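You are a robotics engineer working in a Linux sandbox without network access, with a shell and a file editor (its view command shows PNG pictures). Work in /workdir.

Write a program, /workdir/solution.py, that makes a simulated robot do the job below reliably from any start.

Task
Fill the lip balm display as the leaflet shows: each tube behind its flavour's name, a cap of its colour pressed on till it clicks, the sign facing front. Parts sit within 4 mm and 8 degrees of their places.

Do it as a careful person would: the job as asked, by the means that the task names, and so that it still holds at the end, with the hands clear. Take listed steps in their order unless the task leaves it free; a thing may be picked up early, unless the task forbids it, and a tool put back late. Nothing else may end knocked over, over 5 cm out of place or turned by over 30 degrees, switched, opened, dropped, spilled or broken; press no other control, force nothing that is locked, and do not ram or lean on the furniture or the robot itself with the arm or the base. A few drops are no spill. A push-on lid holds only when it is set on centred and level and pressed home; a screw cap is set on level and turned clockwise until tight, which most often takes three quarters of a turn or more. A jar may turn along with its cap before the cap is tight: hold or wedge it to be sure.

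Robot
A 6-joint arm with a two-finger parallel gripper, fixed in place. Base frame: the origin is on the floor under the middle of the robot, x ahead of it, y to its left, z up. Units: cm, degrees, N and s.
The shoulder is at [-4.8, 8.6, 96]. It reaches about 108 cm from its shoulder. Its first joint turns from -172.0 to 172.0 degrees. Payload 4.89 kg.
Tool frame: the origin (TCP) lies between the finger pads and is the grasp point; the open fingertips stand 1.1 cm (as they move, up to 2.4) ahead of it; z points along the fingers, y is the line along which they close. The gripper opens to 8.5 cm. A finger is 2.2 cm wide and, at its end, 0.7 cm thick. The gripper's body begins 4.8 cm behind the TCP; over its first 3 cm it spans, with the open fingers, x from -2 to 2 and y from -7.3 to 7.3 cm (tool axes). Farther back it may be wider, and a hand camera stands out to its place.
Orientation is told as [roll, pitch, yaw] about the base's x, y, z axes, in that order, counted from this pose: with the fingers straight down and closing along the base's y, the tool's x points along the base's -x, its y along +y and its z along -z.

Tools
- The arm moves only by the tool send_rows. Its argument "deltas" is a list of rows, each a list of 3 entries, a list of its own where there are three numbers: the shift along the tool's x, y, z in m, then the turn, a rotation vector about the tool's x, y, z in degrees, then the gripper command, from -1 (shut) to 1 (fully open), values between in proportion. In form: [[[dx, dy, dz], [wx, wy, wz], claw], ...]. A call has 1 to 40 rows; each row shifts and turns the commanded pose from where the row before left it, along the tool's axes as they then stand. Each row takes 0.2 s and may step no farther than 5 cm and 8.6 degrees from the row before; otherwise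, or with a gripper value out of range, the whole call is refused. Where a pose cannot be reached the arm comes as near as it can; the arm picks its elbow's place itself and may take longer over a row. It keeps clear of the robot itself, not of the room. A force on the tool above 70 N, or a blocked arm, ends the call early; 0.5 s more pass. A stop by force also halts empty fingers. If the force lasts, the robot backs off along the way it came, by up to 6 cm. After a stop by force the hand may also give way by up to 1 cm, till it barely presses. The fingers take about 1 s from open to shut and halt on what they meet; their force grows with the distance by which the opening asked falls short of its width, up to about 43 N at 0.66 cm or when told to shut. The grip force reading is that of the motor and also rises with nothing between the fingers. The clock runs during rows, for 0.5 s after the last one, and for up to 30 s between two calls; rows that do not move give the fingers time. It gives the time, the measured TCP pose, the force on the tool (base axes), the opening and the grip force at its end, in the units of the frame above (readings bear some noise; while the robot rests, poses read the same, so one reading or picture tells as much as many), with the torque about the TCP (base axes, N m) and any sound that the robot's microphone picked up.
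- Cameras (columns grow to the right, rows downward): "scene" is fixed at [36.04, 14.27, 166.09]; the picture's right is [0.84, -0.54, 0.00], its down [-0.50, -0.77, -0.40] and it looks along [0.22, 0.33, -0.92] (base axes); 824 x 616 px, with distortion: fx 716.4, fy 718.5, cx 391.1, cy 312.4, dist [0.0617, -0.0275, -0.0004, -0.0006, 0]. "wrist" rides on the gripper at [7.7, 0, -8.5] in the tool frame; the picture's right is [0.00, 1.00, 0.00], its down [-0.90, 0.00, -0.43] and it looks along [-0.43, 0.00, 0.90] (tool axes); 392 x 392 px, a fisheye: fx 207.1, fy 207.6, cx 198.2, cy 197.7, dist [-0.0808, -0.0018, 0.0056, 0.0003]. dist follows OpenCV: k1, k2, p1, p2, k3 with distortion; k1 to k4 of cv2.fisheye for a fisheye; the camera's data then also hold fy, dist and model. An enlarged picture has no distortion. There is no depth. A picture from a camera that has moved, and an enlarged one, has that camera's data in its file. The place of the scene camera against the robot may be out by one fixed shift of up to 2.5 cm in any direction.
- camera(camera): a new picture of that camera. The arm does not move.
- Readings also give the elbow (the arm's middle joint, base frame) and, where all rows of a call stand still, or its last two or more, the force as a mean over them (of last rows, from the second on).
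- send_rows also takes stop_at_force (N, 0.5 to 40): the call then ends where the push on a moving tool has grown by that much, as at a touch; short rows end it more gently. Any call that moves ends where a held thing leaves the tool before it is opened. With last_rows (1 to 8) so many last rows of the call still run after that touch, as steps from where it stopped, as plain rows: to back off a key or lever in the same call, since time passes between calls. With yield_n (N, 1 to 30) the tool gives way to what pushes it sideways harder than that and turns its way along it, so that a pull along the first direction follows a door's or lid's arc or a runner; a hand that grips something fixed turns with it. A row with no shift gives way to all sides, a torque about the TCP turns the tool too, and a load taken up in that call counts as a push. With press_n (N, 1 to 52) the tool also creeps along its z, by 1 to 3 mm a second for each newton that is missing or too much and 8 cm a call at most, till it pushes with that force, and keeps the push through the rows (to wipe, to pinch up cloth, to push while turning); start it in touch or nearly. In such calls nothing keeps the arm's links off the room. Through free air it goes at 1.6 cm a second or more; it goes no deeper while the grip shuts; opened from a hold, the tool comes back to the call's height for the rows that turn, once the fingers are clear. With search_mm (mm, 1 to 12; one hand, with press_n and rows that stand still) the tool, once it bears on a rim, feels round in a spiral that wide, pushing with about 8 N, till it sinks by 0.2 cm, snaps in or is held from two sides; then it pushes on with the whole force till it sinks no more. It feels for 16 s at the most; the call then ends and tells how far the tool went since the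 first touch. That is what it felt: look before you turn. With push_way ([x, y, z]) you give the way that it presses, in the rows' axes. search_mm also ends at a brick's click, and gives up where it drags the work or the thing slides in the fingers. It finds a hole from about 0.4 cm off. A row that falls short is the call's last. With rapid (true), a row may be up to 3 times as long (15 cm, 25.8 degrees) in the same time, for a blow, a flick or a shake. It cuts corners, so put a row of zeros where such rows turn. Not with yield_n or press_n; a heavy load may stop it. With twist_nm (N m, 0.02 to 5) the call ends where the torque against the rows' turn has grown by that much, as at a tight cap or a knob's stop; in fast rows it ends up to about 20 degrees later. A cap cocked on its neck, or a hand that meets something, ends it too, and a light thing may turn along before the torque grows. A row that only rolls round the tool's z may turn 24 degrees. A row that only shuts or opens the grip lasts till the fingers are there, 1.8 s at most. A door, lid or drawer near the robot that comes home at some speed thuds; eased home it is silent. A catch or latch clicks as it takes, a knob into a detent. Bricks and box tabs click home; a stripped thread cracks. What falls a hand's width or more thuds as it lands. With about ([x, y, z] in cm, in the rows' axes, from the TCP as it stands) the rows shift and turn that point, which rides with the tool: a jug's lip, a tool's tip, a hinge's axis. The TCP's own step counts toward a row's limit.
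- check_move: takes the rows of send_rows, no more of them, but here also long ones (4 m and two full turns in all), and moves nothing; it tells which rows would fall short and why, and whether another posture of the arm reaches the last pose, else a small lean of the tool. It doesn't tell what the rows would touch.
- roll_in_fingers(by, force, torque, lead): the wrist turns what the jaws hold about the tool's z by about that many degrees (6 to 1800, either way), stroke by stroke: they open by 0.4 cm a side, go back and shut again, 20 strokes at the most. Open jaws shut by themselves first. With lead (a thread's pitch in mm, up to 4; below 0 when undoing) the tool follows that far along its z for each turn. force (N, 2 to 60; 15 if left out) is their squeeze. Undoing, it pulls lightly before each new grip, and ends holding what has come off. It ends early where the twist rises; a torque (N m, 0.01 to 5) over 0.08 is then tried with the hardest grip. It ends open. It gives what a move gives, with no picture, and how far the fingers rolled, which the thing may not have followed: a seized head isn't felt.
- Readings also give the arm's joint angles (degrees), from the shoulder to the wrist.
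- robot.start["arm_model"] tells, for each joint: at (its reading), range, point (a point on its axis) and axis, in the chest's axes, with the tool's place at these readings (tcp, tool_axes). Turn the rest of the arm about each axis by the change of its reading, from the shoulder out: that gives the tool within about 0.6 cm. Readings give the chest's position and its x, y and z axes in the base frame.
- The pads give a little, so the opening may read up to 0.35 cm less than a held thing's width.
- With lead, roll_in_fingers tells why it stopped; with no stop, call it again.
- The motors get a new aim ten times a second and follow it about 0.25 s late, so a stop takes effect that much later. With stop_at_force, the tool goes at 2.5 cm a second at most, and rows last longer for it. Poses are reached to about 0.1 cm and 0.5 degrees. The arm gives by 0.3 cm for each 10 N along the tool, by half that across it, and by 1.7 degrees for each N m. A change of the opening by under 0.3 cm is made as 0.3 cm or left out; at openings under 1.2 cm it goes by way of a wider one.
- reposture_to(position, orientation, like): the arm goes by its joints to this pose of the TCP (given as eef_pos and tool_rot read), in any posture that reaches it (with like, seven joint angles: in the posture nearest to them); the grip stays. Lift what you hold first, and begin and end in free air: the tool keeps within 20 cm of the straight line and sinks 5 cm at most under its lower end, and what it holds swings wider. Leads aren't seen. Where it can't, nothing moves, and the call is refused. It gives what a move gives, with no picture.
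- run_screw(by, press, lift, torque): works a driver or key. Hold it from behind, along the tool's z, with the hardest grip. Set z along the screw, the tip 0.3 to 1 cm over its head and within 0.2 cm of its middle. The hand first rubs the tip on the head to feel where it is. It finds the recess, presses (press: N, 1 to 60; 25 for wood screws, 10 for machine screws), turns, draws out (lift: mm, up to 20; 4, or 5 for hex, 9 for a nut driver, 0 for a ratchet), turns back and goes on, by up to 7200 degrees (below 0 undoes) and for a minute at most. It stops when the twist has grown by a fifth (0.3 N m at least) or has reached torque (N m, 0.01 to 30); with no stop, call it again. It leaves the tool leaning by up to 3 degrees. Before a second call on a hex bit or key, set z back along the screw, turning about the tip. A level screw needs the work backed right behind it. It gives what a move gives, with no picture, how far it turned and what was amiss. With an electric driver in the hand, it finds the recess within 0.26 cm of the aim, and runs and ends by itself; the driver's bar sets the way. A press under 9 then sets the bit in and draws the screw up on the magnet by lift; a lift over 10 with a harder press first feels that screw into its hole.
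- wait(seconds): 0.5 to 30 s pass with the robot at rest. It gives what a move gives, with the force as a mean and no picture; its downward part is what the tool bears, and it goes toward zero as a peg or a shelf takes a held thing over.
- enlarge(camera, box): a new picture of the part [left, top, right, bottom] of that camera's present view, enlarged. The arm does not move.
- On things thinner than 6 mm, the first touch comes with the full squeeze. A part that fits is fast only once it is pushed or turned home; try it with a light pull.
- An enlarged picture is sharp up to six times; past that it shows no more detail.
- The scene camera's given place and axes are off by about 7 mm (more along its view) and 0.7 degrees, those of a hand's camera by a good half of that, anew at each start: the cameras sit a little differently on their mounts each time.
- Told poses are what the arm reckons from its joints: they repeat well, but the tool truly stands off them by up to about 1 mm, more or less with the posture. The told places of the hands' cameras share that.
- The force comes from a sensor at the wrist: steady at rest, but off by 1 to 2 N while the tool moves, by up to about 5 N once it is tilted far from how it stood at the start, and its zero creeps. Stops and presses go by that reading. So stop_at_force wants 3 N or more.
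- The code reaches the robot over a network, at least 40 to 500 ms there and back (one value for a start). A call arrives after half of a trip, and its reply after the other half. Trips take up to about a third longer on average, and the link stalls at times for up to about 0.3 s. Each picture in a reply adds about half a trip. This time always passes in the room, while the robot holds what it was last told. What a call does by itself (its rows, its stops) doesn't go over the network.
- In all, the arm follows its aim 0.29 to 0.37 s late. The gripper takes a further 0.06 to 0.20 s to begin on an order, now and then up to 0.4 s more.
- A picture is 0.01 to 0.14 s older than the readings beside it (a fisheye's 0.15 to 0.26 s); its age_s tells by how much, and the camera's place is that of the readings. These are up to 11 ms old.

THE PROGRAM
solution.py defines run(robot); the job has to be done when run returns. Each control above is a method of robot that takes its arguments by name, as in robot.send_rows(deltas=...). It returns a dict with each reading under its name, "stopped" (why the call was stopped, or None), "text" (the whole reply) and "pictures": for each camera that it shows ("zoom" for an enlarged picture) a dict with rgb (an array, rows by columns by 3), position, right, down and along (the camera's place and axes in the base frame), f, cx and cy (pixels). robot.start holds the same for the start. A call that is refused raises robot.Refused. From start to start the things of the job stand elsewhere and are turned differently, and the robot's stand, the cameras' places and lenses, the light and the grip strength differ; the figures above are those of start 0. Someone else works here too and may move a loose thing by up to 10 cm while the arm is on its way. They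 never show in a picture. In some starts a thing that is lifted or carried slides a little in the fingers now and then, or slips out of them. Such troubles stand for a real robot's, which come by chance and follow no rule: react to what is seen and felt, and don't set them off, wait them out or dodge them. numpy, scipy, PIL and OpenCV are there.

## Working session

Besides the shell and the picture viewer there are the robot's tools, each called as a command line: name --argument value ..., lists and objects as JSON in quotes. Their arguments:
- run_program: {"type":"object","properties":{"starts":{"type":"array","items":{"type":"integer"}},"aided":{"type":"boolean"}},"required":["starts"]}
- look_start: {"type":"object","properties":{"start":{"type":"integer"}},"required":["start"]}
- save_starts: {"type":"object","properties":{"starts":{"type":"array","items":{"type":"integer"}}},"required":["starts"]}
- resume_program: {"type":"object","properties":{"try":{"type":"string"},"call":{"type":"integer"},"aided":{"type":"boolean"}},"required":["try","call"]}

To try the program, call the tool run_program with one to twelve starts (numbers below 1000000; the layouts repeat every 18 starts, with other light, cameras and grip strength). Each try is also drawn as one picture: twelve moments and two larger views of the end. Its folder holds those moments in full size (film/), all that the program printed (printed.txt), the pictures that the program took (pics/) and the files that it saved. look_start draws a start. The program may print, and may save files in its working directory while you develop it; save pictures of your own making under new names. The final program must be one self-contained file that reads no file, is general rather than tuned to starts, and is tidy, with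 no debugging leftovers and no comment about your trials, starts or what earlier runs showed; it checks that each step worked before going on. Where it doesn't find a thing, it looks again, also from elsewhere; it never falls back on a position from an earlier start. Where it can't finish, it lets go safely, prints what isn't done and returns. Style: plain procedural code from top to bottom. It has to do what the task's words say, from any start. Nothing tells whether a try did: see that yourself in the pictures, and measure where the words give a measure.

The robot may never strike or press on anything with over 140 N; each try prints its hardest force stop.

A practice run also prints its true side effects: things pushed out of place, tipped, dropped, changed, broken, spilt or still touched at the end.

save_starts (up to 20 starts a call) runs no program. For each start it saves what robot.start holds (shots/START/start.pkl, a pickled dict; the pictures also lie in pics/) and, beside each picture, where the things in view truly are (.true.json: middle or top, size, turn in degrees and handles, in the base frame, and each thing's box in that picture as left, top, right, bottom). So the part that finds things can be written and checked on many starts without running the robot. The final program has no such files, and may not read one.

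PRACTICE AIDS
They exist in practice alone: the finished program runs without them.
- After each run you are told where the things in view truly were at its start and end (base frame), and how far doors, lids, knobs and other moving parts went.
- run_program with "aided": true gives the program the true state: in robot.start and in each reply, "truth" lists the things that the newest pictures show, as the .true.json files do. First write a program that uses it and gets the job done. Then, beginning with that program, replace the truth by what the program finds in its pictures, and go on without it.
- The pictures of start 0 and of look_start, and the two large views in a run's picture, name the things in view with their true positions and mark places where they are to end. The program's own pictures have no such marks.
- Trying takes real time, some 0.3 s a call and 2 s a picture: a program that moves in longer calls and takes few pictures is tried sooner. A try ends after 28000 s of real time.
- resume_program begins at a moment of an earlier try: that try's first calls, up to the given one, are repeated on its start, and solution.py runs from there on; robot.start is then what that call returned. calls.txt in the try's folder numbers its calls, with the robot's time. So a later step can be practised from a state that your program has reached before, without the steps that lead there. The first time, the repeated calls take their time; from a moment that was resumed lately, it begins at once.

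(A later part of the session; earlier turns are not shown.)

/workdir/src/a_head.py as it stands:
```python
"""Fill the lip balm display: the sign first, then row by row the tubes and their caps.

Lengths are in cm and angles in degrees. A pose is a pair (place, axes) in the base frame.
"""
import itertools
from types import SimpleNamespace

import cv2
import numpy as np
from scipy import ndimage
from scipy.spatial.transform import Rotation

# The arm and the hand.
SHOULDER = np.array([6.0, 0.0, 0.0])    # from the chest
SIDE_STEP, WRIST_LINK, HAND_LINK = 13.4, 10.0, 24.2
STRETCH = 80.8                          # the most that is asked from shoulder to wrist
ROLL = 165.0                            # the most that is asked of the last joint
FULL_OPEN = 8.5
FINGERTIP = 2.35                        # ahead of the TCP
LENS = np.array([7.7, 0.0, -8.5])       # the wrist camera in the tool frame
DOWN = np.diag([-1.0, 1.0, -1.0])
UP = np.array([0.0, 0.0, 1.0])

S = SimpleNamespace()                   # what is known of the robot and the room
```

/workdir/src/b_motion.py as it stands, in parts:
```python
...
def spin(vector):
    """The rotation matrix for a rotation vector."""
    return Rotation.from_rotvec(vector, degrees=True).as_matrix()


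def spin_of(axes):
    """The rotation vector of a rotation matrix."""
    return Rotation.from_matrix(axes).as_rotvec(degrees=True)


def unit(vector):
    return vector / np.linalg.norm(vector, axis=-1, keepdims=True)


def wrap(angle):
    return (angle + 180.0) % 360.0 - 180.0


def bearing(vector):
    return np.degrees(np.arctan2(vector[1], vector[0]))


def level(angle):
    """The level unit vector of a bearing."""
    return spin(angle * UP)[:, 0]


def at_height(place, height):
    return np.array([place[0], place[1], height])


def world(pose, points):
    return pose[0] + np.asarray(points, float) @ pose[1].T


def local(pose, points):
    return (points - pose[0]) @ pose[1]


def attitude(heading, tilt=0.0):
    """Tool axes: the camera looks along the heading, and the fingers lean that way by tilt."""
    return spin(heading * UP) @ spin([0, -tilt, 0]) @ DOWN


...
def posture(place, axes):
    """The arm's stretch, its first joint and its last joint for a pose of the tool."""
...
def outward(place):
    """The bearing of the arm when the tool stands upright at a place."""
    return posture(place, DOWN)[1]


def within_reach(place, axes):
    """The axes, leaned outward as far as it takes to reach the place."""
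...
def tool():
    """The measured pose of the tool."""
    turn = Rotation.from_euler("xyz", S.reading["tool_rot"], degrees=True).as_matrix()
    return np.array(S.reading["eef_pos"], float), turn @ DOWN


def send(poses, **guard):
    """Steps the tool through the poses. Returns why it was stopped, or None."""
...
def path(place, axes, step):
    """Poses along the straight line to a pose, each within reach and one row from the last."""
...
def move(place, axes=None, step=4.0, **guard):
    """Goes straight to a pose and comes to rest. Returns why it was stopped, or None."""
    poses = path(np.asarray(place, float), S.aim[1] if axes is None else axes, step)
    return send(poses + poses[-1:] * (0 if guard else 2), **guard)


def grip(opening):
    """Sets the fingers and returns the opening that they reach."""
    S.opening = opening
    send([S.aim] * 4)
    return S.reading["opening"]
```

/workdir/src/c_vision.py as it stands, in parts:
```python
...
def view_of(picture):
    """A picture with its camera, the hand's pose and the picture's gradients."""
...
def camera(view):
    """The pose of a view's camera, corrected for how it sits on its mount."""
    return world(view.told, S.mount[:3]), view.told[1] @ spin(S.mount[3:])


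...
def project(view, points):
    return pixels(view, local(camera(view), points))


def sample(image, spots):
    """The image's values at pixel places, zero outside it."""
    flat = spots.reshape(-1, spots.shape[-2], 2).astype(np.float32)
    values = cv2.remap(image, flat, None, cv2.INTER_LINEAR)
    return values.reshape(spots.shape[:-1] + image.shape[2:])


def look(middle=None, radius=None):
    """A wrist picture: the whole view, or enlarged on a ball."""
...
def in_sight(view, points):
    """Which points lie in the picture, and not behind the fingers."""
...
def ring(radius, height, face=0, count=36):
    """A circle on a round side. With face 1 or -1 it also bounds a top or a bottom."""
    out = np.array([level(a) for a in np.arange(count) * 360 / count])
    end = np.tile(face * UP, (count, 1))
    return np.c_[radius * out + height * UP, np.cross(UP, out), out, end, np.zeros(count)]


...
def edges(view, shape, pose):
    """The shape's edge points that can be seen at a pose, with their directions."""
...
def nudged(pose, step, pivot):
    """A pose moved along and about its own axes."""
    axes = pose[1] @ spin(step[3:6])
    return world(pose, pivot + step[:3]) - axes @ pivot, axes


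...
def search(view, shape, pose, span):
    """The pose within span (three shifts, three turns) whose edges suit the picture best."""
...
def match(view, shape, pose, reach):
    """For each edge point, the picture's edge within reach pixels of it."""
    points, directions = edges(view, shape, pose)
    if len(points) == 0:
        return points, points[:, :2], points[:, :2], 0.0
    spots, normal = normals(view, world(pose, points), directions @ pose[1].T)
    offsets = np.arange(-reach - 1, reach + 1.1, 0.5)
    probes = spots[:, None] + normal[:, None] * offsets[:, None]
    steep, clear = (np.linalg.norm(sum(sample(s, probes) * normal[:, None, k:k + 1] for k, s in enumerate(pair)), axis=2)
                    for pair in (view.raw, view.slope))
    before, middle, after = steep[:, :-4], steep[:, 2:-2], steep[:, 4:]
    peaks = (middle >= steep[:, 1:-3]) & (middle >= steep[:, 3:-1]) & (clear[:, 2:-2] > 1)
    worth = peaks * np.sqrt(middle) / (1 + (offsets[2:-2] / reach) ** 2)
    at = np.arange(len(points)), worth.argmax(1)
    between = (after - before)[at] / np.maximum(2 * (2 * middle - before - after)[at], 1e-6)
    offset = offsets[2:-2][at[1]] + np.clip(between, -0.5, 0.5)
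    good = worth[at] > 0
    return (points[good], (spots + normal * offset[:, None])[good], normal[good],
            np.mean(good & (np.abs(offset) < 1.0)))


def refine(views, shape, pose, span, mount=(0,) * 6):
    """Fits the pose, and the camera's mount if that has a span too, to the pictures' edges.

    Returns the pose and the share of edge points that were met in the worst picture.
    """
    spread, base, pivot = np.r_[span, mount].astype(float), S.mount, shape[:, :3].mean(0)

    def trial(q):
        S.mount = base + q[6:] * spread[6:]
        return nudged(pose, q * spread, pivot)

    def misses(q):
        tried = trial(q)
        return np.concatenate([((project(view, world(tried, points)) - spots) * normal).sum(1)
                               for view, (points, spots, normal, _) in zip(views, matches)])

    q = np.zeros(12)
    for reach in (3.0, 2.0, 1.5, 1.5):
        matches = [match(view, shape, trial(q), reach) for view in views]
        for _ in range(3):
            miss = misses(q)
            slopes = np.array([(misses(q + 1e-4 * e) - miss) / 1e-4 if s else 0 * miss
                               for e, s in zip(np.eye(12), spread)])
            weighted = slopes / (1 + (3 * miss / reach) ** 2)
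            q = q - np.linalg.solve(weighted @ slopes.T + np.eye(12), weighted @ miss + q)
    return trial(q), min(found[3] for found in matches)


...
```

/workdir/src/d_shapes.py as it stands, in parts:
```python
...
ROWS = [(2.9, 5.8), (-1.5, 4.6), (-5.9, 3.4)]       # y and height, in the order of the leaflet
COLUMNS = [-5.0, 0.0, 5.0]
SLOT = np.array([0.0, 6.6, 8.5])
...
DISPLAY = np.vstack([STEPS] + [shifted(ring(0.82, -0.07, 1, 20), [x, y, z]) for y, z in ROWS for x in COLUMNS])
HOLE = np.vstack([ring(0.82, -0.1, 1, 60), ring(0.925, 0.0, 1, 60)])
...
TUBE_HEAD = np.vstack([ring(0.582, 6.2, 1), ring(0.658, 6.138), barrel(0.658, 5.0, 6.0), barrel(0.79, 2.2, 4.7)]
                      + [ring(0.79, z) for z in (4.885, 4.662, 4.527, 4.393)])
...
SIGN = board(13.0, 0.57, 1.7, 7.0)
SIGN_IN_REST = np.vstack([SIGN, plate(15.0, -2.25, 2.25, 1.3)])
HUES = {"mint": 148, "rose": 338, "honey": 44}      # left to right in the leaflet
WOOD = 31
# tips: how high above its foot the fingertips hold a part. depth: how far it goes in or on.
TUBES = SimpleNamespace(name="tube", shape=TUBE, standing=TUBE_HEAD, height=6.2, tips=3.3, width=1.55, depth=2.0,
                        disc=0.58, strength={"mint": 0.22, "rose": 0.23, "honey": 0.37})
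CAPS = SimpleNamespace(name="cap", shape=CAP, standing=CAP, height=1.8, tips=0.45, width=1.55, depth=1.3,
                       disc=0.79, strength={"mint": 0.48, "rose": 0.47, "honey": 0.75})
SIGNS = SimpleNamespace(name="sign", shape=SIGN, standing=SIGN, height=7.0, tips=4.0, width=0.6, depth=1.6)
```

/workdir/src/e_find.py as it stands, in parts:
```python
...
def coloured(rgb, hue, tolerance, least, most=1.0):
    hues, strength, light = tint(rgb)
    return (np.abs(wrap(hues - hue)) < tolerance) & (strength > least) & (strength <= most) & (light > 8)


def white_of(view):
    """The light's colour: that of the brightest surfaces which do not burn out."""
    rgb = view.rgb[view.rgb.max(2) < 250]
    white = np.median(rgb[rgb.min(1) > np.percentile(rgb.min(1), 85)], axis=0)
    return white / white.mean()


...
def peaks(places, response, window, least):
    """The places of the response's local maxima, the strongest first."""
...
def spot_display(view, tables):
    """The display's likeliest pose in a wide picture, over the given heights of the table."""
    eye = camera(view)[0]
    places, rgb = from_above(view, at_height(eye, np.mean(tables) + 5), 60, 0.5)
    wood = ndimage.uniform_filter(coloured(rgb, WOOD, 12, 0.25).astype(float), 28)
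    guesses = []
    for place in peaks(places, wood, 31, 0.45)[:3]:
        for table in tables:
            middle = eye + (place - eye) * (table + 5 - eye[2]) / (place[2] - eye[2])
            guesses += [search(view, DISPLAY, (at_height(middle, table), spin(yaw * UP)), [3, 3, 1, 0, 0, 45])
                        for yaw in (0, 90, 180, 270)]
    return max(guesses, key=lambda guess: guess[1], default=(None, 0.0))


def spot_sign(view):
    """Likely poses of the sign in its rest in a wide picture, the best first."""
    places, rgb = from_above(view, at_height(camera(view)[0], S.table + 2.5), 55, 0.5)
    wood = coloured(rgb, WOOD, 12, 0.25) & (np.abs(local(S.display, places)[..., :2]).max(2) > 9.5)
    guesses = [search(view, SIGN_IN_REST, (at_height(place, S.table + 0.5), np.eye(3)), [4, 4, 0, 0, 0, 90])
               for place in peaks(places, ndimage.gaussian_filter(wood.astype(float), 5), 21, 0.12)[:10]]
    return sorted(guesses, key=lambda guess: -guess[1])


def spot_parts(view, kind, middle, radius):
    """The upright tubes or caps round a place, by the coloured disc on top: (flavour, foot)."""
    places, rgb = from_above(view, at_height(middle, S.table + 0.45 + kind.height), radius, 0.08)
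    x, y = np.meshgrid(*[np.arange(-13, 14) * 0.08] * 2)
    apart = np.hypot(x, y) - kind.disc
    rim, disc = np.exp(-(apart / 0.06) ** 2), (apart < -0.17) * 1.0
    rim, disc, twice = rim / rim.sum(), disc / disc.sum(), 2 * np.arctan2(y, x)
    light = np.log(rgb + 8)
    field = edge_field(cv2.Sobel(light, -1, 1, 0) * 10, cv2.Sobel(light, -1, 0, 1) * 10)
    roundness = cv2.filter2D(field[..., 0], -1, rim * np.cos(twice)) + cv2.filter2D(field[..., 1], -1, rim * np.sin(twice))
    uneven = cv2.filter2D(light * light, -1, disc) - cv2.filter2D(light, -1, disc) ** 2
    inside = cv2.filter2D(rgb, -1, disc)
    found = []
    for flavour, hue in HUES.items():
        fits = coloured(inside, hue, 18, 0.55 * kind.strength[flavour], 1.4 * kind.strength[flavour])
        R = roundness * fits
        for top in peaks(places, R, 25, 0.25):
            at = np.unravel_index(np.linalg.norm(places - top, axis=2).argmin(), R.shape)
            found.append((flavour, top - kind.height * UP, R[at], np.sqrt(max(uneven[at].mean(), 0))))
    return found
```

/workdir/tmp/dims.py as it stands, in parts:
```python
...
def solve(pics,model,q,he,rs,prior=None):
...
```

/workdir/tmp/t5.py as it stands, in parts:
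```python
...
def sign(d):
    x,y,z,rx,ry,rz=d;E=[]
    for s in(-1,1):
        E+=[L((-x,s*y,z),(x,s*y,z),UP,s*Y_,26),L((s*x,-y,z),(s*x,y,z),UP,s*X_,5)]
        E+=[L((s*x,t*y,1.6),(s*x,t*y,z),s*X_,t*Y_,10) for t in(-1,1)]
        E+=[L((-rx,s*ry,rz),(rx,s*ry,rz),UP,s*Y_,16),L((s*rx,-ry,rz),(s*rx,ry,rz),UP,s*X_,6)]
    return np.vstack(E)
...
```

View /workdir/tmp/s.jpg

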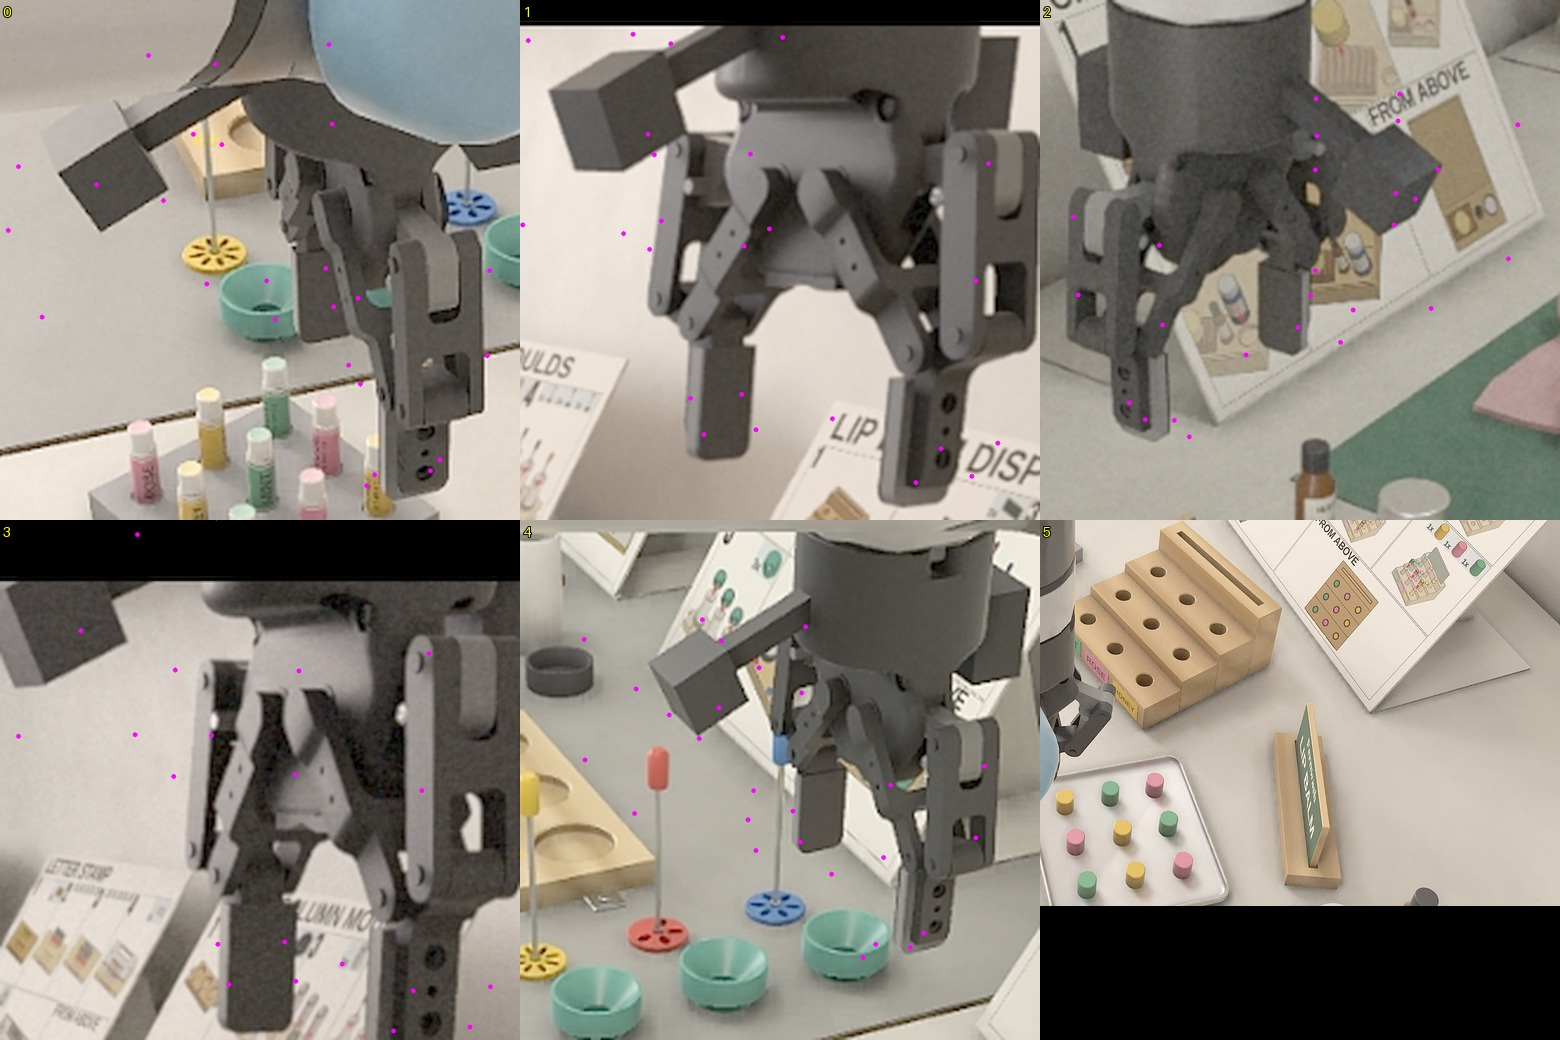

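```bash
cd /workdir && python3 - <<'E'
s=open('/workdir/src/e_find.py').read()
i=s.index('    uneven =')
s=s[:i]+'''    inside = cv2.filter2D(rgb, -1, disc)
    return [(flavour, top - kind.height * UP) for flavour, hue in HUES.items()
            for top in peaks(places, roundness * flavoured(inside, kind, flavour), 25, 0.6)
            if not before_display(view, top)]

'''
s=s.replace('''def white_of''','''def flavoured(rgb, kind, flavour):
    strength = kind.strength[flavour]
    return coloured(rgb, HUES[flavour], 18, 0.55 * strength, 1.4 * strength)


def white_of''').replace("for flavour, hue in HUES.items()\n","for flavour in HUES\n").replace('''def spot_parts''','''def before_display(view, place):
    """Whether what shows at a place in a picture is the display or something on it."""
    eye = camera(view)[0]
    x, y, z = local(S.display, eye + np.linspace(0.6, 1.0, 30)[:, None] * (place - eye)).T
    return np.any((np.abs(x) < 8.0) & (np.abs(y) < 8.1) & (z < 9.6 + y / 3))


def spot_parts''')
s=s.replace('''    guesses = []
    for place in peaks(places, wood, 31, 0.45)[:3]:
        for table in tables:
            middle = eye + (place - eye) * (table + 5 - eye[2]) / (place[2] - eye[2])
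            guesses += [search(view, DISPLAY, (at_height(middle, table), spin(yaw * UP)), [3, 3, 1, 0, 0, 45])
                        for yaw in (0, 90, 180, 270)]
    return max(guesses, key=lambda guess: guess[1], default=(None, 0.0))
''','''    for place in peaks(places, wood, 31, 0.45)[:3]:
        middles = [eye + (place - eye) * (table + 5 - eye[2]) / (place[2] - eye[2]) - 5 * UP for table in tables]
        guesses = [search(view, DISPLAY, (middle, spin(yaw * UP)), [3, 3, 0, 0, 0, 45])
                   for middle in middles for yaw in (0, 90, 180, 270)]
        yield search(view, DISPLAY, max(guesses, key=lambda guess: guess[1])[0], [1.5, 1.5, 2, 0, 0, 3])[0]
''').replace("The display's likeliest pose in a wide picture, over the given heights of the table.","Likely poses of the display in a wide picture, over the given heights of the table.")
s=s.replace("    return sorted(guesses, key=lambda guess: -guess[1])","    return [pose for pose, _ in sorted(guesses, key=lambda guess: -guess[1])[:4]]")
open('/workdir/src/e_find.py','w').write(s)
s=open('/workdir/src/c_vision.py').read()
i=s.index('def refine')
s=s[:i]+'''def refine(views, shape, pose, span, mount=(0,) * 6, starts=None):
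    """Fits the pose, and the camera's mount if that has a span too, to the pictures' edges.

    With starts, the first pairing of edges is made from each picture's own pose.
    """
    spread, base, pivot = np.r_[span, mount].astype(float), S.mount, shape[:, :3].mean(0)

    def trial(q):
        S.mount = base + q[6:] * spread[6:]
        return nudged(pose, q * spread, pivot)

    def misses(q):
        tried = trial(q)
        return np.concatenate([((project(view, world(tried, points)) - spots) * normal).sum(1)
                               for view, (points, spots, normal) in zip(views, matches)])

    q = np.zeros(12)
    for reach in (3.0, 2.0, 1.5, 1.5):
        matches = [match(view, shape, start, reach) for view, start in zip(views, starts or [trial(q)] * len(views))]
        for _ in range(10 if starts else 3):
            miss = misses(q)
            slopes = np.array([(misses(q + 1e-4 * e) - miss) / 1e-4 if s else 0 * miss
                               for e, s in zip(np.eye(12), spread)])
            weighted = slopes / (1 + (3 * miss / reach) ** 2)
            q = q - np.linalg.solve(weighted @ slopes.T + 4 * np.eye(12), weighted @ miss + 4 * q)
        starts = None
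    return trial(q)


def likeness(view, shape, pose):
    """How well the shape's edges at a pose run along the picture's: 1 at best, 0 by chance."""
    return search(view, shape, pose, np.zeros(6))[1]


def locate(view, shape, pose, span):
    """Finds a shape near a guess. Returns its pose and its likeness."""
    pose = refine([view], shape, search(view, shape, pose, span)[0], span)
    return pose, likeness(view, shape, pose)

'''
s=s.replace("points[:, :2], points[:, :2], 0.0","points[:, :2], points[:, :2]").replace('''    return (points[good], (spots + normal * offset[:, None])[good], normal[good],
            np.mean(good & (np.abs(offset) < 1.0)))''','''    return points[good], (spots + normal * offset[:, None])[good], normal[good]''')
open('/workdir/src/c_vision.py','w').write(s)
s=open('/workdir/src/d_shapes.py').read()
s=s.replace("tips=3.3,","tips=3.2, aside=0.0,").replace("tips=0.45,","tips=0.45, aside=0.0,").replace("tips=4.0,","tips=4.0, aside=2.0,")
open('/workdir/src/d_shapes.py','w').write(s)
s=open('/workdir/src/a_head.py').read()
s=s.replace("DOWN =","PRE_OPEN = 2.8                          # the opening that goes round a part\nTALLEST = 15.3                          # what is carried stays this high above the table\nDOWN =")
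open('/workdir/src/a_head.py','w').write(s)
E
cat >> src/b_motion.py <<'E'

def go(place, axes=None):
    """A move through free air."""
    stopped = move(place, axes)
    if stopped:
        raise RuntimeError(stopped)


def rise():
    """Straight up, until the fingers and what they hold are above everything on the table."""
    safe = S.table + TALLEST + (FINGERTIP if S.held is None else max(FINGERTIP, S.held[0][2]))
    if S.aim[0][2] < safe - 0.2:
        go(at_height(S.aim[0], safe))
    return safe


def travel(place, axes):
    """Up and across, to a pose or to the safe height above it."""
    go(at_height(place, max(rise(), place[2])), axes)


def settle(place, axes):
    """Takes a pose exactly. Tiny steps aren't followed, so each correction swings out first."""
    for _ in range(5):
        stopped = send(path(place + 0.35, spin([0.9, 0.9, 0.9]) @ axes, 4.0) + [(place, axes)] * 3)
        if stopped:
            raise RuntimeError(stopped)
        S.aim = tool()
        if np.linalg.norm(S.aim[0] - place) < 0.035 and np.linalg.norm(spin_of(S.aim[1].T @ axes)) < 0.18:
            break


def sink(depth, force, step=0.1):
    """Straight down until the push has grown by force. Returns whether it has."""
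    stopped = move(S.aim[0] - depth * UP, step=step, stop_at_force=force)
    if stopped and "force" not in stopped:
        raise RuntimeError(stopped)
    return bool(stopped)

E
cat > src/f_job.py <<'E'

# ---------------------------------------------------------------- getting to know the table

def overlook(middle, aside=0.0):
    """Takes the camera high above a place."""
    heading = outward(middle)
    away = at_height(middle + aside * level(heading + 90) - S.shoulder, 0)
    place = S.shoulder + unit(away) * np.clip(np.linalg.norm(away), 40, 76)
    travel(at_height(place, S.table + 36), attitude(outward(place)))


def on_display(x, y, z):
    return world(S.display, [x, y, z])


def find_display(near, tables):
    """Searches for the display from above a place, and from either side of that."""
    for aside in (0, 18, -18, 40, -40):
        overlook(near, aside)
        view = look()
        if S.white is None:
            S.white = white_of(view)
        for guess in spot_display(view, tables):
            pose, like = locate(look(world(guess, 5 * UP), 13), DISPLAY, guess, [1, 1, 1.5, 0, 0, 3])
            if like > 0.45:
                S.display, S.table = pose, pose[0][2]
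                return
    raise LookupError("the display was not found")


def follow_display():
    """Measures the display anew. Returns False if it had been moved."""
    before = S.display
    pose, like = locate(look(on_display(0, 0, 5), 11), DISPLAY, S.display, [0.6, 0.6, 0.3, 0, 0, 2])
    if like > 0.4:
        S.display = pose
        return True
    find_display(before[0], [S.table])
    return False


def viewpoints():
    """Poses round the display that differ in heading, lean and distance; the last sees its front."""
    middle = on_display(0, 0, 4.5)
    heading = outward(middle)
    for turn, sideways, forward, distance in ((0, 0, 8, 36), (75, 25, 10, 27), (-75, -25, 10, 27), (0, 0, 35, 25)):
        axes = spin(sideways * level(heading) + forward * level(heading - 90)) @ attitude(heading + turn)
        for _ in range(3):
            place = middle - axes @ (LENS + distance * unit(np.array([-0.15, 0, 1])))
            axes = within_reach(place, axes)
        yield at_height(place, max(place[2], S.table + 18)), axes
    place = on_display(0, -8, 18)
    yield place, attitude(outward(place) + np.clip(wrap(bearing(S.display[1][:, 1]) - outward(place)), -160, 160))


def calibrate():
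    """Works out how the wrist camera sits on its mount, from the display seen from all round."""
    for _ in range(4):
        views, starts = [], []
        for place, axes in viewpoints():
            travel(place, axes)
            views.append(look(on_display(0, 0, 5), 12))
            starts.append(locate(views[-1], DISPLAY, S.display, [1.8, 1.8, 1.5, 0, 0, 2.5])[0])
        pose = refine(views, DISPLAY, S.display, [2, 2, 2, 0, 0, 3], [0.7] * 6, starts)
        if min(likeness(view, DISPLAY, pose) for view in views) > 0.45:
            S.display, S.table = pose, pose[0][2]
            return views[-1]
        S.mount = np.zeros(6)
        find_display(S.display[0], [S.table])
    raise LookupError("the pictures of the display do not agree")


def read_labels(view):
    """The columns' flavours, by the colours of the name labels or else as the leaflet has them."""
    patch = np.array(list(itertools.product(np.linspace(-1.8, 1.8, 13), [-8.1], np.linspace(1.1, 2.3, 5))))
    flavours = []
    for x in COLUMNS:
        rgb = sample(view.rgb, project(view, world(S.display, patch + [x, 0, 0])))
        flavours.append(max(HUES, key=lambda flavour: coloured(rgb, HUES[flavour], 16, 0.22).mean()))
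    return flavours if len(set(flavours)) == 3 else list(HUES)


def find_sign():
    """Searches for the sign round the display."""
    for aside in (0, -18, 18, -35, 35):
        overlook(S.display[0], aside)
        for guess in spot_sign(look()):
            view = look(world(guess, 3.5 * UP), 10)
            pose, like = locate(view, SIGN_IN_REST, guess, [1, 1, 0.4, 0, 0, 4])
            if like > 0.5 and likeness(view, SIGN, pose) > 0.5:
                return pose
    raise LookupError("the sign was not found")


def facing(view, pose):
    """The sign's pose with its printed side toward its -y, by the side that the camera sees."""
    side = np.sign(local(pose, camera(view)[0])[1])
    face = np.array(list(itertools.product(np.linspace(-6, 6, 25), [0.3 * side], np.linspace(2.2, 6.6, 9))))
    printed = coloured(sample(view.rgb, project(view, world(pose, face))), WOOD, 15, 0.25).mean() < 0.4
    return pose if printed == (side < 0) else (pose[0], pose[1] @ spin(180 * UP))


def survey(kind, attempt):
    """The upright parts of a kind round the display that show at the same place from two sides."""
    heading = outward(S.display[0]) + 30 * attempt
    middles = [on_display(0, 0, 4) + (22 + 8 * attempt) * level(heading + turn) for turn in range(0, 360, 60)]
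    overlook(S.display[0] - 12 * level(outward(S.display[0])), (0, 14, -14)[attempt])
    seen = []
    for middle in middles:
        if in_sight(S.fisheye_now(), middle[None])[0]:
            seen += [part for part in spot_parts(look(middle, 17), kind, middle, 20)
                     if all(np.linalg.norm(part[1] - other[1]) > 1.5 for other in seen)]
    return seen


# ---------------------------------------------------------------- planning a grasp

def grasp(kind, foot, heading, tilt):
    """The pose of the tool that holds a part standing upright on foot."""
    lean, axes = np.sin(np.radians(tilt)), attitude(heading, tilt)
    tips = foot + (kind.tips + 1.1 * lean) * UP + (0.7 * lean - kind.aside) * level(heading)
    return tips - FINGERTIP * axes[:, 2], axes


def hand_points():
    """Points on the outline of the fingers, the gripper's body and the camera, in the tool frame."""
    half = PRE_OPEN / 2
    profile = np.array([(1.1, half + 0.7, FINGERTIP), (1.1, half + 1.5, 1.1), (1.4, half + 1.6, -1.4),
                        (2.0, half + 3.4, -2.0), (2.0, 7.3, -4.8), (4.0, 7.3, -8.0)])
    sides = [np.c_[np.full(25, a * x), np.linspace(-y, y, 25), np.full(25, z)] for x, y, z in profile for a in (-1, 0, 1)]
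    return np.vstack(sides + [LENS + list(itertools.product(np.arange(-2, 2.1, 0.5), (-1.5, 0, 1.5), [1.0]))])


def obstacles(feet=(), height=0.0):
    """What stands about, as blocks: (top middle, axes, half length, half width, rounding)."""
    blocks = [(on_display(0, y, z), S.display[1], 8.0, 2.2, 0.0) for y, z in ROWS]
    blocks.append((on_display(*SLOT), S.display[1], 8.0, 1.5, 0.0))
    blocks += [(on_display(*top), S.display[1], half, 0.0, radius) for top, half, radius in S.fitted]
    return blocks + [(foot + height * UP, np.eye(3), 0.0, 0.0, 0.8) for foot in feet]


def clearance(points, blocks):
    gaps = []
    for top, axes, length, width, rounding in blocks:
        x, y, z = local((top, axes), points).T
        beside = np.hypot(np.maximum(np.abs(x) - length, 0), np.maximum(np.abs(y) - width, 0)) - rounding
        gaps.append(np.maximum(beside, z).min())
    return min(gaps)


def effort(kind, foot, heading, tilt, blocks):
    """What speaks against a grasp: reach, the last joint's range, tight room and a blocked view."""
    place, axes = grasp(kind, foot, heading, tilt)
    stretch, _, last = posture(place + (kind.depth + 3.5) * UP, axes)
    eye = world((place + (kind.depth + 3) * UP, axes), LENS)
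    sight = np.linspace(eye, foot + (kind.depth + 0.3) * UP, 30)[:-5]
    return (abs(last) / 100 + tilt / 12 + max(0, stretch - 78) / 3 + 20 * max(0, stretch - STRETCH + 0.3)
            + 100 * (abs(last) > ROLL) + 10 * max(0, 0.8 - clearance(world((place, axes), HAND), blocks))
            + 4 * max(0, 0.5 - clearance(sight, blocks)))


def best_heading(kind, foot, tilt, blocks):
    """The least effort of holding a round part at a place with this tilt, and its heading."""
    headings = bearing(S.display[1][:, 0]) + np.arange(0, 360, 15)
    return min((effort(kind, foot, heading, tilt, blocks), heading) for heading in headings)


HAND = hand_points()
TILTS = (0, 5, 10, 15, 20, 25, 30)


# ---------------------------------------------------------------- picking

def take(kind, foot, heading, tilt):
    """Closes the fingers on a standing part and lifts it."""
    place, axes = grasp(kind, foot, heading, tilt)
    settle(at_height(place, S.aim[0][2]), axes)
    if sink(S.aim[0][2] - place[2], 8, 0.4):
        raise RuntimeError(f"the fingers met something on the way to a {kind.name}")
    send([S.aim] * 2)
    hand = tool()
    if abs(grip(0.0) - kind.width) > 0.3:
        grip(PRE_OPEN)
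        raise RuntimeError(f"the fingers missed a {kind.name}")
    S.held = local(hand, foot) * [1, 0, 1], hand[1].T @ spin(heading * UP)
    S.tilt, S.origin = tilt, (foot, heading)
    stopped = move(S.aim[0] + 2.5 * UP, step=0.8)
    if stopped:
        raise RuntimeError(stopped)


def pick_sign():
    """Takes the sign by its top edge. Returns its turn against the tool's heading."""
    pose = find_sign()
    side = np.sign(local(pose, S.shoulder)[1])
    place = world(pose, [0, 0, 20])
    travel(place, attitude(bearing(-side * pose[1][:, 1])))
    view = look(world(pose, 3.5 * UP), 10)
    pose, like = locate(view, SIGN, pose, [1, 1, 0.3, 0, 0, 4])
    if like < 0.45:
        raise RuntimeError("the sign is no longer where it was")
    pose = facing(view, pose)
    yaw, blocks = bearing(pose[1][:, 0]), obstacles()
    _, flip, tilt = min((effort(SIGNS, pose[0], yaw + flip, tilt, blocks)
                         + effort(SIGNS, on_display(*SLOT) - SIGNS.depth * UP, bearing(S.display[1][:, 0]) + flip, tilt, blocks),
                         flip, tilt) for flip in (0, 180) for tilt in TILTS)
    place, axes = grasp(SIGNS, pose[0] + 5 * UP, yaw + flip, tilt)
    travel(place, axes)
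    go(place, axes)
    last = look(world(pose, 5 * UP), 7.5)
    pose, like = locate(last, SIGN, pose, [0.5, 0.5, 0.2, 0, 0, 1.5])
    if like < 0.45:
        raise RuntimeError("the sign is no longer where it was")
    take(SIGNS, pose[0], bearing(pose[1][:, 0]) + flip, tilt)
    return flip


def parts_in_stock(kind, flavour):
    """Looks closely at where the parts of a kind stand, and searches the table if the flavour isn't there."""
    for attempt in range(4):
        if kind.name in S.stock:
            middle = S.stock[kind.name]
            travel(middle + 3 * level(outward(middle)) + (kind.height + 15) * UP, attitude(outward(middle)))
            parts = spot_parts(look(middle + kind.height * UP, 11), kind, middle, 13)
            if any(part[0] == flavour for part in parts):
                return parts
        if attempt < 3:
            seen = survey(kind, attempt)
            groups = [[foot for _, foot in seen if np.linalg.norm(foot - place) < 9.5] for name, place in seen if name == flavour]
            if groups:
                S.stock[kind.name] = np.mean(max(groups, key=len), axis=0)
    raise LookupError(f"no {flavour} {kind.name} was found")


def pick_round(kind, flavour, seat):
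    """Takes a tube or a cap of a flavour, in a grasp that also suits its seat."""
    parts, blocks = parts_in_stock(kind, flavour), obstacles()
    foot = min((place for name, place in parts if name == flavour), key=lambda place: np.linalg.norm(place - S.shoulder))
    around = obstacles([place for _, place in parts if place is not foot], kind.height)
    plans = []
    for tilt in TILTS:
        cost, heading = best_heading(kind, foot, tilt, around)
        plans.append((cost + best_heading(kind, seat, tilt, blocks)[0], heading, tilt))
    _, heading, tilt = min(plans)
    place, axes = grasp(kind, foot + (kind.height - kind.tips + 2.2) * UP, heading, tilt)
    travel(place, axes)
    go(place, axes)
    view = look(foot + (kind.height - 1) * UP, 2.6)
    (foot, _), like = locate(view, kind.standing, (foot, np.eye(3)), [0.7, 0.7, 0.7, 0, 0, 0])
    top = sample(view.rgb, project(view, foot + ring(0.3, kind.height)[:, :3]))
    if like < 0.4 or flavoured(top, kind, flavour).mean() < 0.6:
        raise RuntimeError(f"the {flavour} {kind.name} is no longer where it was")
    take(kind, foot, heading, tilt)


# ---------------------------------------------------------------- placing

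def holding(foot, heading):
    """The pose of the tool at which the held part stands upright on foot."""
    axes = spin(heading * UP) @ S.held[1].T
    return foot - axes @ S.held[0], axes


def held_foot():
    return world(tool(), S.held[0])


def measure_held(view, kind):
    """Measures how the part sits in the fingers, where it may have slid."""
    guess = world(view.hand, S.held[0]), view.hand[1] @ S.held[1]
    pose, like = locate(view, kind.shape, guess, [0.7, 0.1, 0.9, 0, 8, 0.5 * (kind is SIGNS)])
    if like > 0.3:
        S.held = local(view.hand, pose[0]), view.hand[1].T @ pose[1]


def measure_entry(kind, seat):
    """From above a seat, measures the held part and the mouth that it has to meet."""
    entry = on_display(*seat) + kind.depth * UP
    if kind is SIGNS:
        view = look(entry + 4 * UP, 8)
        pose, like = locate(view, DISPLAY, S.display, [0.3, 0.3, 0.1, 0, 0, 0.5])
        if like > 0.35:
            S.display = pose
        entry = on_display(*seat) + kind.depth * UP
    elif kind is TUBES:
        view = look(entry + 3.8 * UP, 3.6)
        (entry, _), like = locate(view, HOLE, (entry, S.display[1]), [0.3, 0.3, 0.02, 0, 0, 0])
    else:
        view = look(entry + 1.3 * UP, 3.3)
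        pose, like = locate(view, TUBE_HEAD, (entry - TUBES.height * UP, S.display[1]), [0.4, 0.4, 0.04, 1, 1, 0])
        entry = world(pose, TUBES.height * UP)
    measure_held(view, kind)
    return entry if like > 0.35 else None


def approach(kind, seat, flip):
    """Carries the part to above its seat, following the display. Returns the heading."""
    for _ in range(3):
        foot = on_display(*seat)
        turn = flip if kind is SIGNS else best_heading(kind, foot, S.tilt, obstacles())[1] - bearing(S.display[1][:, 0])
        travel(*holding(foot, bearing(S.display[1][:, 0]) + turn))
        if follow_display():
            return turn
    raise RuntimeError("the display does not stay in its place")


def insert(kind, seat, flip):
    """Sets the held part into or onto its seat, trying again where it lands on the rim."""
    turn = approach(kind, seat, flip)
    for miss in [(0, 0)] * 2 + [(0.06, 0), (-0.06, 0), (0, 0.06), (0, -0.06), (0.12, 0), (-0.12, 0)]:
        go(*holding(on_display(*seat) + (kind.depth + 3) * UP, bearing(S.display[1][:, 0]) + turn))
        entry = measure_entry(kind, seat)
        if entry is None:
            turn = approach(kind, seat, flip)
            continue
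        heading = bearing(S.display[1][:, 0]) + turn
        settle(*holding(entry + spin(heading * UP) @ [*miss, 0.35], heading))
        S.heard = ""
        sink(kind.depth + 0.7, 4)
        if entry[2] - held_foot()[2] > 0.45:
            if kind is CAPS and "snap" not in S.heard:
                sink(1.6, 26)
            elif entry[2] - held_foot()[2] < kind.depth - 0.25:
                sink(kind.depth, 9)
            return
        go(S.aim[0] + 1.0 * UP)
    raise RuntimeError(f"the {kind.name} would not go home")


def release():
    grip(PRE_OPEN)
    S.held = None


def seated(kind, seat):
    """Whether a part stands in its seat, seen from just above it."""
    foot = on_display(*seat)
    go(S.aim[0] + (kind.height - kind.tips + 2.2) * UP)
    view = look(foot + (kind.height - 1) * UP, 8 if kind is SIGNS else 2.6)
    pose, like = locate(view, kind.standing, (foot, S.display[1]), [0.5, 0.5, 0.7, 4, 4, 0])
    return like > 0.4 and np.linalg.norm(world(pose, kind.height * UP) - foot - kind.height * UP) < 0.4


def fit(kind, flavour, seat):
    """Fetches one part and seats it. Returns whether it sits."""
    for _ in range(5):
        try:
            if S.held is None:
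                grip(PRE_OPEN)
                flip = pick_sign() if kind is SIGNS else pick_round(kind, flavour, on_display(*seat))
            insert(kind, seat, flip)
            release()
            return seated(kind, seat)
        except RuntimeError as trouble:
            print(f"{flavour} {kind.name}: {trouble}")
            if S.held is not None and abs(S.reading["opening"] - kind.width) > 0.3:
                release()
    return False


def run(robot):
    start = robot.start
    S.robot, S.reading, S.heard, S.opening = robot, start, "", FULL_OPEN
    S.aim, S.held, S.white, S.mount, S.stock, S.fitted = tool(), None, None, np.zeros(6), {}, []
    S.shoulder = np.array(start["chest position"]) + SHOULDER
    S.fisheye = view_of(start["pictures"]["wrist"])
    S.lens = local(S.aim, S.fisheye.told[0]), S.aim[1].T @ S.fisheye.told[1]
    S.table = S.shoulder[2] - 21
    scene = start["pictures"]["scene"]
    middle = scene["position"] + scene["along"] * (S.table + 10 - scene["position"][2]) / scene["along"][2]
    find_display(middle, S.table + np.array([-4, 0, 4]))
    flavours = read_labels(calibrate())
    print(flavours, S.mount)
    seat = SLOT - SIGNS.depth * UP
    print("sign", fit(SIGNS, "display", seat))
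    S.fitted.append((seat + SIGNS.height * UP, 6.5, 0.3))
    for y, z in ROWS:
        for kind, height in ((TUBES, z - TUBES.depth), (CAPS, z - TUBES.depth + TUBES.height - CAPS.depth)):
            for x, flavour in zip(COLUMNS, flavours):
                seat = np.array([x, y, height])
                S.fitted = [block for block in S.fitted if np.any(block[0][:2] != seat[:2])]
                if not fit(kind, flavour, seat):
                    print("not seated", kind.name, seat)
                S.fitted.append((seat + kind.height * UP, 0.0, 0.8))
    overlook(S.display[0])
E
python3 - <<'E'
s=open('/workdir/src/f_job.py').read()
s=s.replace('''    seen = []
    for middle in middles:
        if in_sight(S.fisheye_now(), middle[None])[0]:''','''    seen, wide = [], look()
    for middle in middles:
        if in_sight(wide, middle[None])[0]:''')
open('/workdir/src/f_job.py','w').write(s)
E
cat > src/z_debug.py <<'E'


# ======== development wrapper
import pickle, time, traceback, sys
DB = SimpleNamespace(shots=[], log=[], step='', fits=[], truth=None)
def LOG(*a):
    DB.log.append(f"{S.reading['time_s']:.0f} " + ' '.join(str(np.round(x, 2).tolist()) if isinstance(x, (np.ndarray, float, np.floating)) else str(x) for x in a))
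def _wrap(name, after):
    f = globals()[name]
    def w(*a, **k):
        r = f(*a, **k); after(r, *a, **k); return r
    globals()[name] = w
def _view(v, pic):
    v.n = len(DB.shots); v.pic = pic
    DB.shots.append(dict(tag=DB.step + ' ' + sys._getframe(3).f_code.co_name, pic=pic, r={k: x for k, x in S.reading.items() if k not in ('pictures', 'truth', 'text', 'arm_model')}, truth=DB.truth, mount=np.array(S.mount), fits=[], held=S.held, display=getattr(S, 'display', None), white=S.white))
_wrap('view_of', _view)
def _sname(shape): return next((n for n, x in globals().items() if x is shape and n.isupper()), '?')
def _loc(r, view, shape, pose, span):
    DB.shots[view.n]['fits'].append((_sname(shape), r[0], r[1], pose, span))
    LOG(f'  #{view.n}', sys._getframe(2).f_code.co_name, _sname(shape), 'like', float(r[1]), 'at', r[0][0], 'd', local(pose, r[0][0]), 'rot', np.round(spin_of(pose[1].T @ r[0][1]), 1))
_wrap('locate', _loc)
def _sink(r, depth, force, step=0.1):
    LOG('  sink', float(depth), force, r, 'z', S.reading['eef_pos'][2], 'foot', held_foot() if S.held else '', 'F', S.reading['contact_force'], 'open', S.reading['opening'], S.heard)
_wrap('sink', _sink)
_wrap('settle', lambda r, p, a: LOG('  settle', tool()[0] - p, spin_of(tool()[1] @ a.T), 'stretch', float(posture(p, a)[0])))
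_wrap('take', lambda r, kind, foot, h, t: LOG('  took', foot, 'head', float(h), 'tilt', t, 'open', S.reading['opening'], S.reading['gripper_force']))
_wrap('measure_held', lambda r, v, k: LOG('  held', S.held[0], np.round(spin_of(S.held[1] @ attitude(0, S.tilt)), 1)))
_wrap('measure_entry', lambda r, k, s: LOG('  entry', r if r is None else local(S.display, r) - s))
_wrap('spot_parts', lambda r, v, k, m, rad: LOG(f'  #{v.n} parts', ' '.join(f"{n[0]}({p[0]:.0f},{p[1]:.0f})" for n, p in r)))
def _send(r, poses, **g):
    if (r and 'as much as was asked' not in r) or S.reading.get('heard') not in (None, 'snap') and 'snap' not in str(S.reading.get('heard')): LOG('  !!send', r, S.reading.get('heard'), S.reading['eef_pos'], S.reading['opening'])
_wrap('send', _send)
_fit = fit
def fit(kind, flavour, seat):
    DB.step = f"{kind.name[0]}{flavour[0]}{seat[1]:.0f}"; LOG('==', DB.step)
    r = _fit(kind, flavour, seat); LOG('  ->', r); return r
_print = print
def print(*a):
    LOG('PRINT', *a); _print(*a)
class _Robot:
    def __init__(s, r): s.r = r; s.start = r.start; s.Refused = r.Refused
    def __getattr__(s, n):
        f = getattr(s.r, n)
        def w(**k):
            r = f(**k)
            if n in ('camera', 'enlarge'): DB.truth = r.get('truth')
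            return r
        return w
_run = run
def run(robot):
    t0 = time.time()
    try: _run(_Robot(robot))
    except Exception: _print(traceback.format_exc()[-700:])
    DB.step = 'end'
    try: look(on_display(0, 0, 7), 11)
    except Exception: pass
    _print('real', round(time.time() - t0), 'cpu', round(time.process_time()))
    open('log.txt', 'w').write('\n'.join(DB.log) + '\n'); pickle.dump(DB.shots, open('shots.pkl', 'wb'))
E
cat > build.sh <<'E'
#!/bin/bash
cd /workdir
cat src/a_head.py src/b_motion.py src/c_vision.py src/d_shapes.py src/e_find.py src/f_job.py | cat -s | python3 -c "
import sys,re
s=sys.stdin.read()
s=re.sub(r'\n+(?=(def |# -----))', '\n\n\n', s)
s=re.sub(r'(# -----[^\n]*\n(?:#[^\n]*\n)*)\n+', r'\1\n', s)
s=re.sub(r'(\n    [^\n]*)\n\n(?=[A-Z#])', lambda m: m.group(1)+('\n\n\n' if m.group(1).startswith('\n    return') else '\n\n'), s)
sys.stdout.write(s.rstrip()+'\n')" > core.py
cp core.py solution.py
[ "$1" != final ] && cat src/z_debug.py >> solution.py
python3 -c "import solution"
E
chmod +x build.sh; ./build.sh; wc core.py
```

```text
  933  5497 41780 core.py
```

run_program --starts '[25]' --aided true

```text
start 25: the program ran to its end; ended at 601 s after 382 calls; force stops 0; side effects: balm mint cap is still touched; picture: runs/010_start25/film.png
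truly, at the start (base frame, cm): lip balm display middle [66.2, 39.9, 78.2], turned -77.0 degrees; mint lip balm middle [54.4, 60.0, 77.6], turned -69.0 degrees; mint lip balm middle [51.8, 54.1, 77.6], turned -19.0 degrees; mint lip balm middle [57.1, 65.9, 77.6], turned 31.0 degrees; rose lip balm middle [48.5, 62.7, 77.6], turned -69.0 degrees; rose lip balm middle [56.1, 55.7, 77.6], turned -19.0 degrees; rose lip balm middle [58.7, 61.6, 77.6], turned 31.0 degrees; honey lip balm middle [50.1, 58.4, 77.6], turned -69.0 degrees; honey lip balm middle [52.8, 64.3, 77.6], turned -19.0 degrees; honey lip balm middle [60.4, 57.3, 77.6], turned 31.0 degrees; display sign middle [70.0, 17.1, 78.0], turned -115.0 degrees; green cap middle [49.0, 16.2, 75.3], turned -97.0 degrees; green cap middle [54.1, 23.9, 75.3], turned -97.0 degrees; green cap middle [57.7, 19.3, 75.3], turned -97.0 degrees; pink cap middle [49.5, 20.3, 75.3], turned -97.0 degrees; pink cap middle [58.2, 23.4, 75.3], turned -97.0 degrees
truly, at the end (base frame, cm): lip balm display middle [66.5, 40.0, 78.2], turned -80.0 degrees; mint lip balm middle [64.1, 44.6, 79.7], turned -84.0 degrees; mint lip balm middle [68.4, 45.4, 80.9], turned -29.0 degrees; mint lip balm middle [57.1, 66.1, 77.6], turned 30.0 degrees; rose lip balm middle [65.0, 39.7, 79.7], turned -99.0 degrees; rose lip balm middle [69.4, 40.5, 80.9], turned -34.0 degrees; rose lip balm middle [58.6, 61.7, 77.6], turned 30.0 degrees; honey lip balm middle [70.4, 35.6, 81.0], turned -104.0 degrees; honey lip balm middle [52.7, 64.5, 77.6], turned -20.0 degrees; honey lip balm middle [67.5, 35.0, 80.7], turned 43.0 degrees; display sign middle [72.8, 41.0, 84.4], turned -80.0 degrees; green cap middle [62.2, 44.3, 79.4], turned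 -101.0 degrees; green cap middle [82.0, 3.2, 108.1], turned -59.0 degrees; green cap middle [57.7, 19.3, 75.3], turned -97.0 degrees; pink cap middle [69.4, 40.5, 83.6], turned -131.0 degrees; pink cap middle [58.2, 23.4, 75.3], turned -97.0 degrees
['mint', 'rose', 'honey'] [ 0.31794935  0.35199493  0.54996864  0.12345172 -0.01674921 -0.19992792]
sign False
not seated tube [-5.   2.9  3.8]
not seated cap [-5.   2.9  8.7]
not seated tube [ 5.  -1.5  2.6]
ot fit(kind, flavour, seat):
           ~~~^^^^^^^^^^^^^^^^^^^^^
  File "solution.py", line 969, in fit
    r = _fit(kind, flavour, seat); LOG('  ->', r); return r
  File "solution.py", line 899, in fit
    insert(kind, seat, flip)
    ~~~~~~^^^^^^^^^^^^^^^^^^
  File "solution.py", line 857, in insert
    turn = approach(kind, seat, flip)
  File "solution.py", line 850, in approach
    if follow_display():
       ~~~~~~~~~~~~~~^^
  File "solution.py", line 586, in follow_display
    find_display(before[0], [S.table])
    ~~~~~~~~~~~~^^^^^^^^^^^^^^^^^^^^^^
  File "solution.py", line 576, in find_display
    raise LookupError("the display was not found")
LookupError: the display was not found

real 293 cpu 37
```

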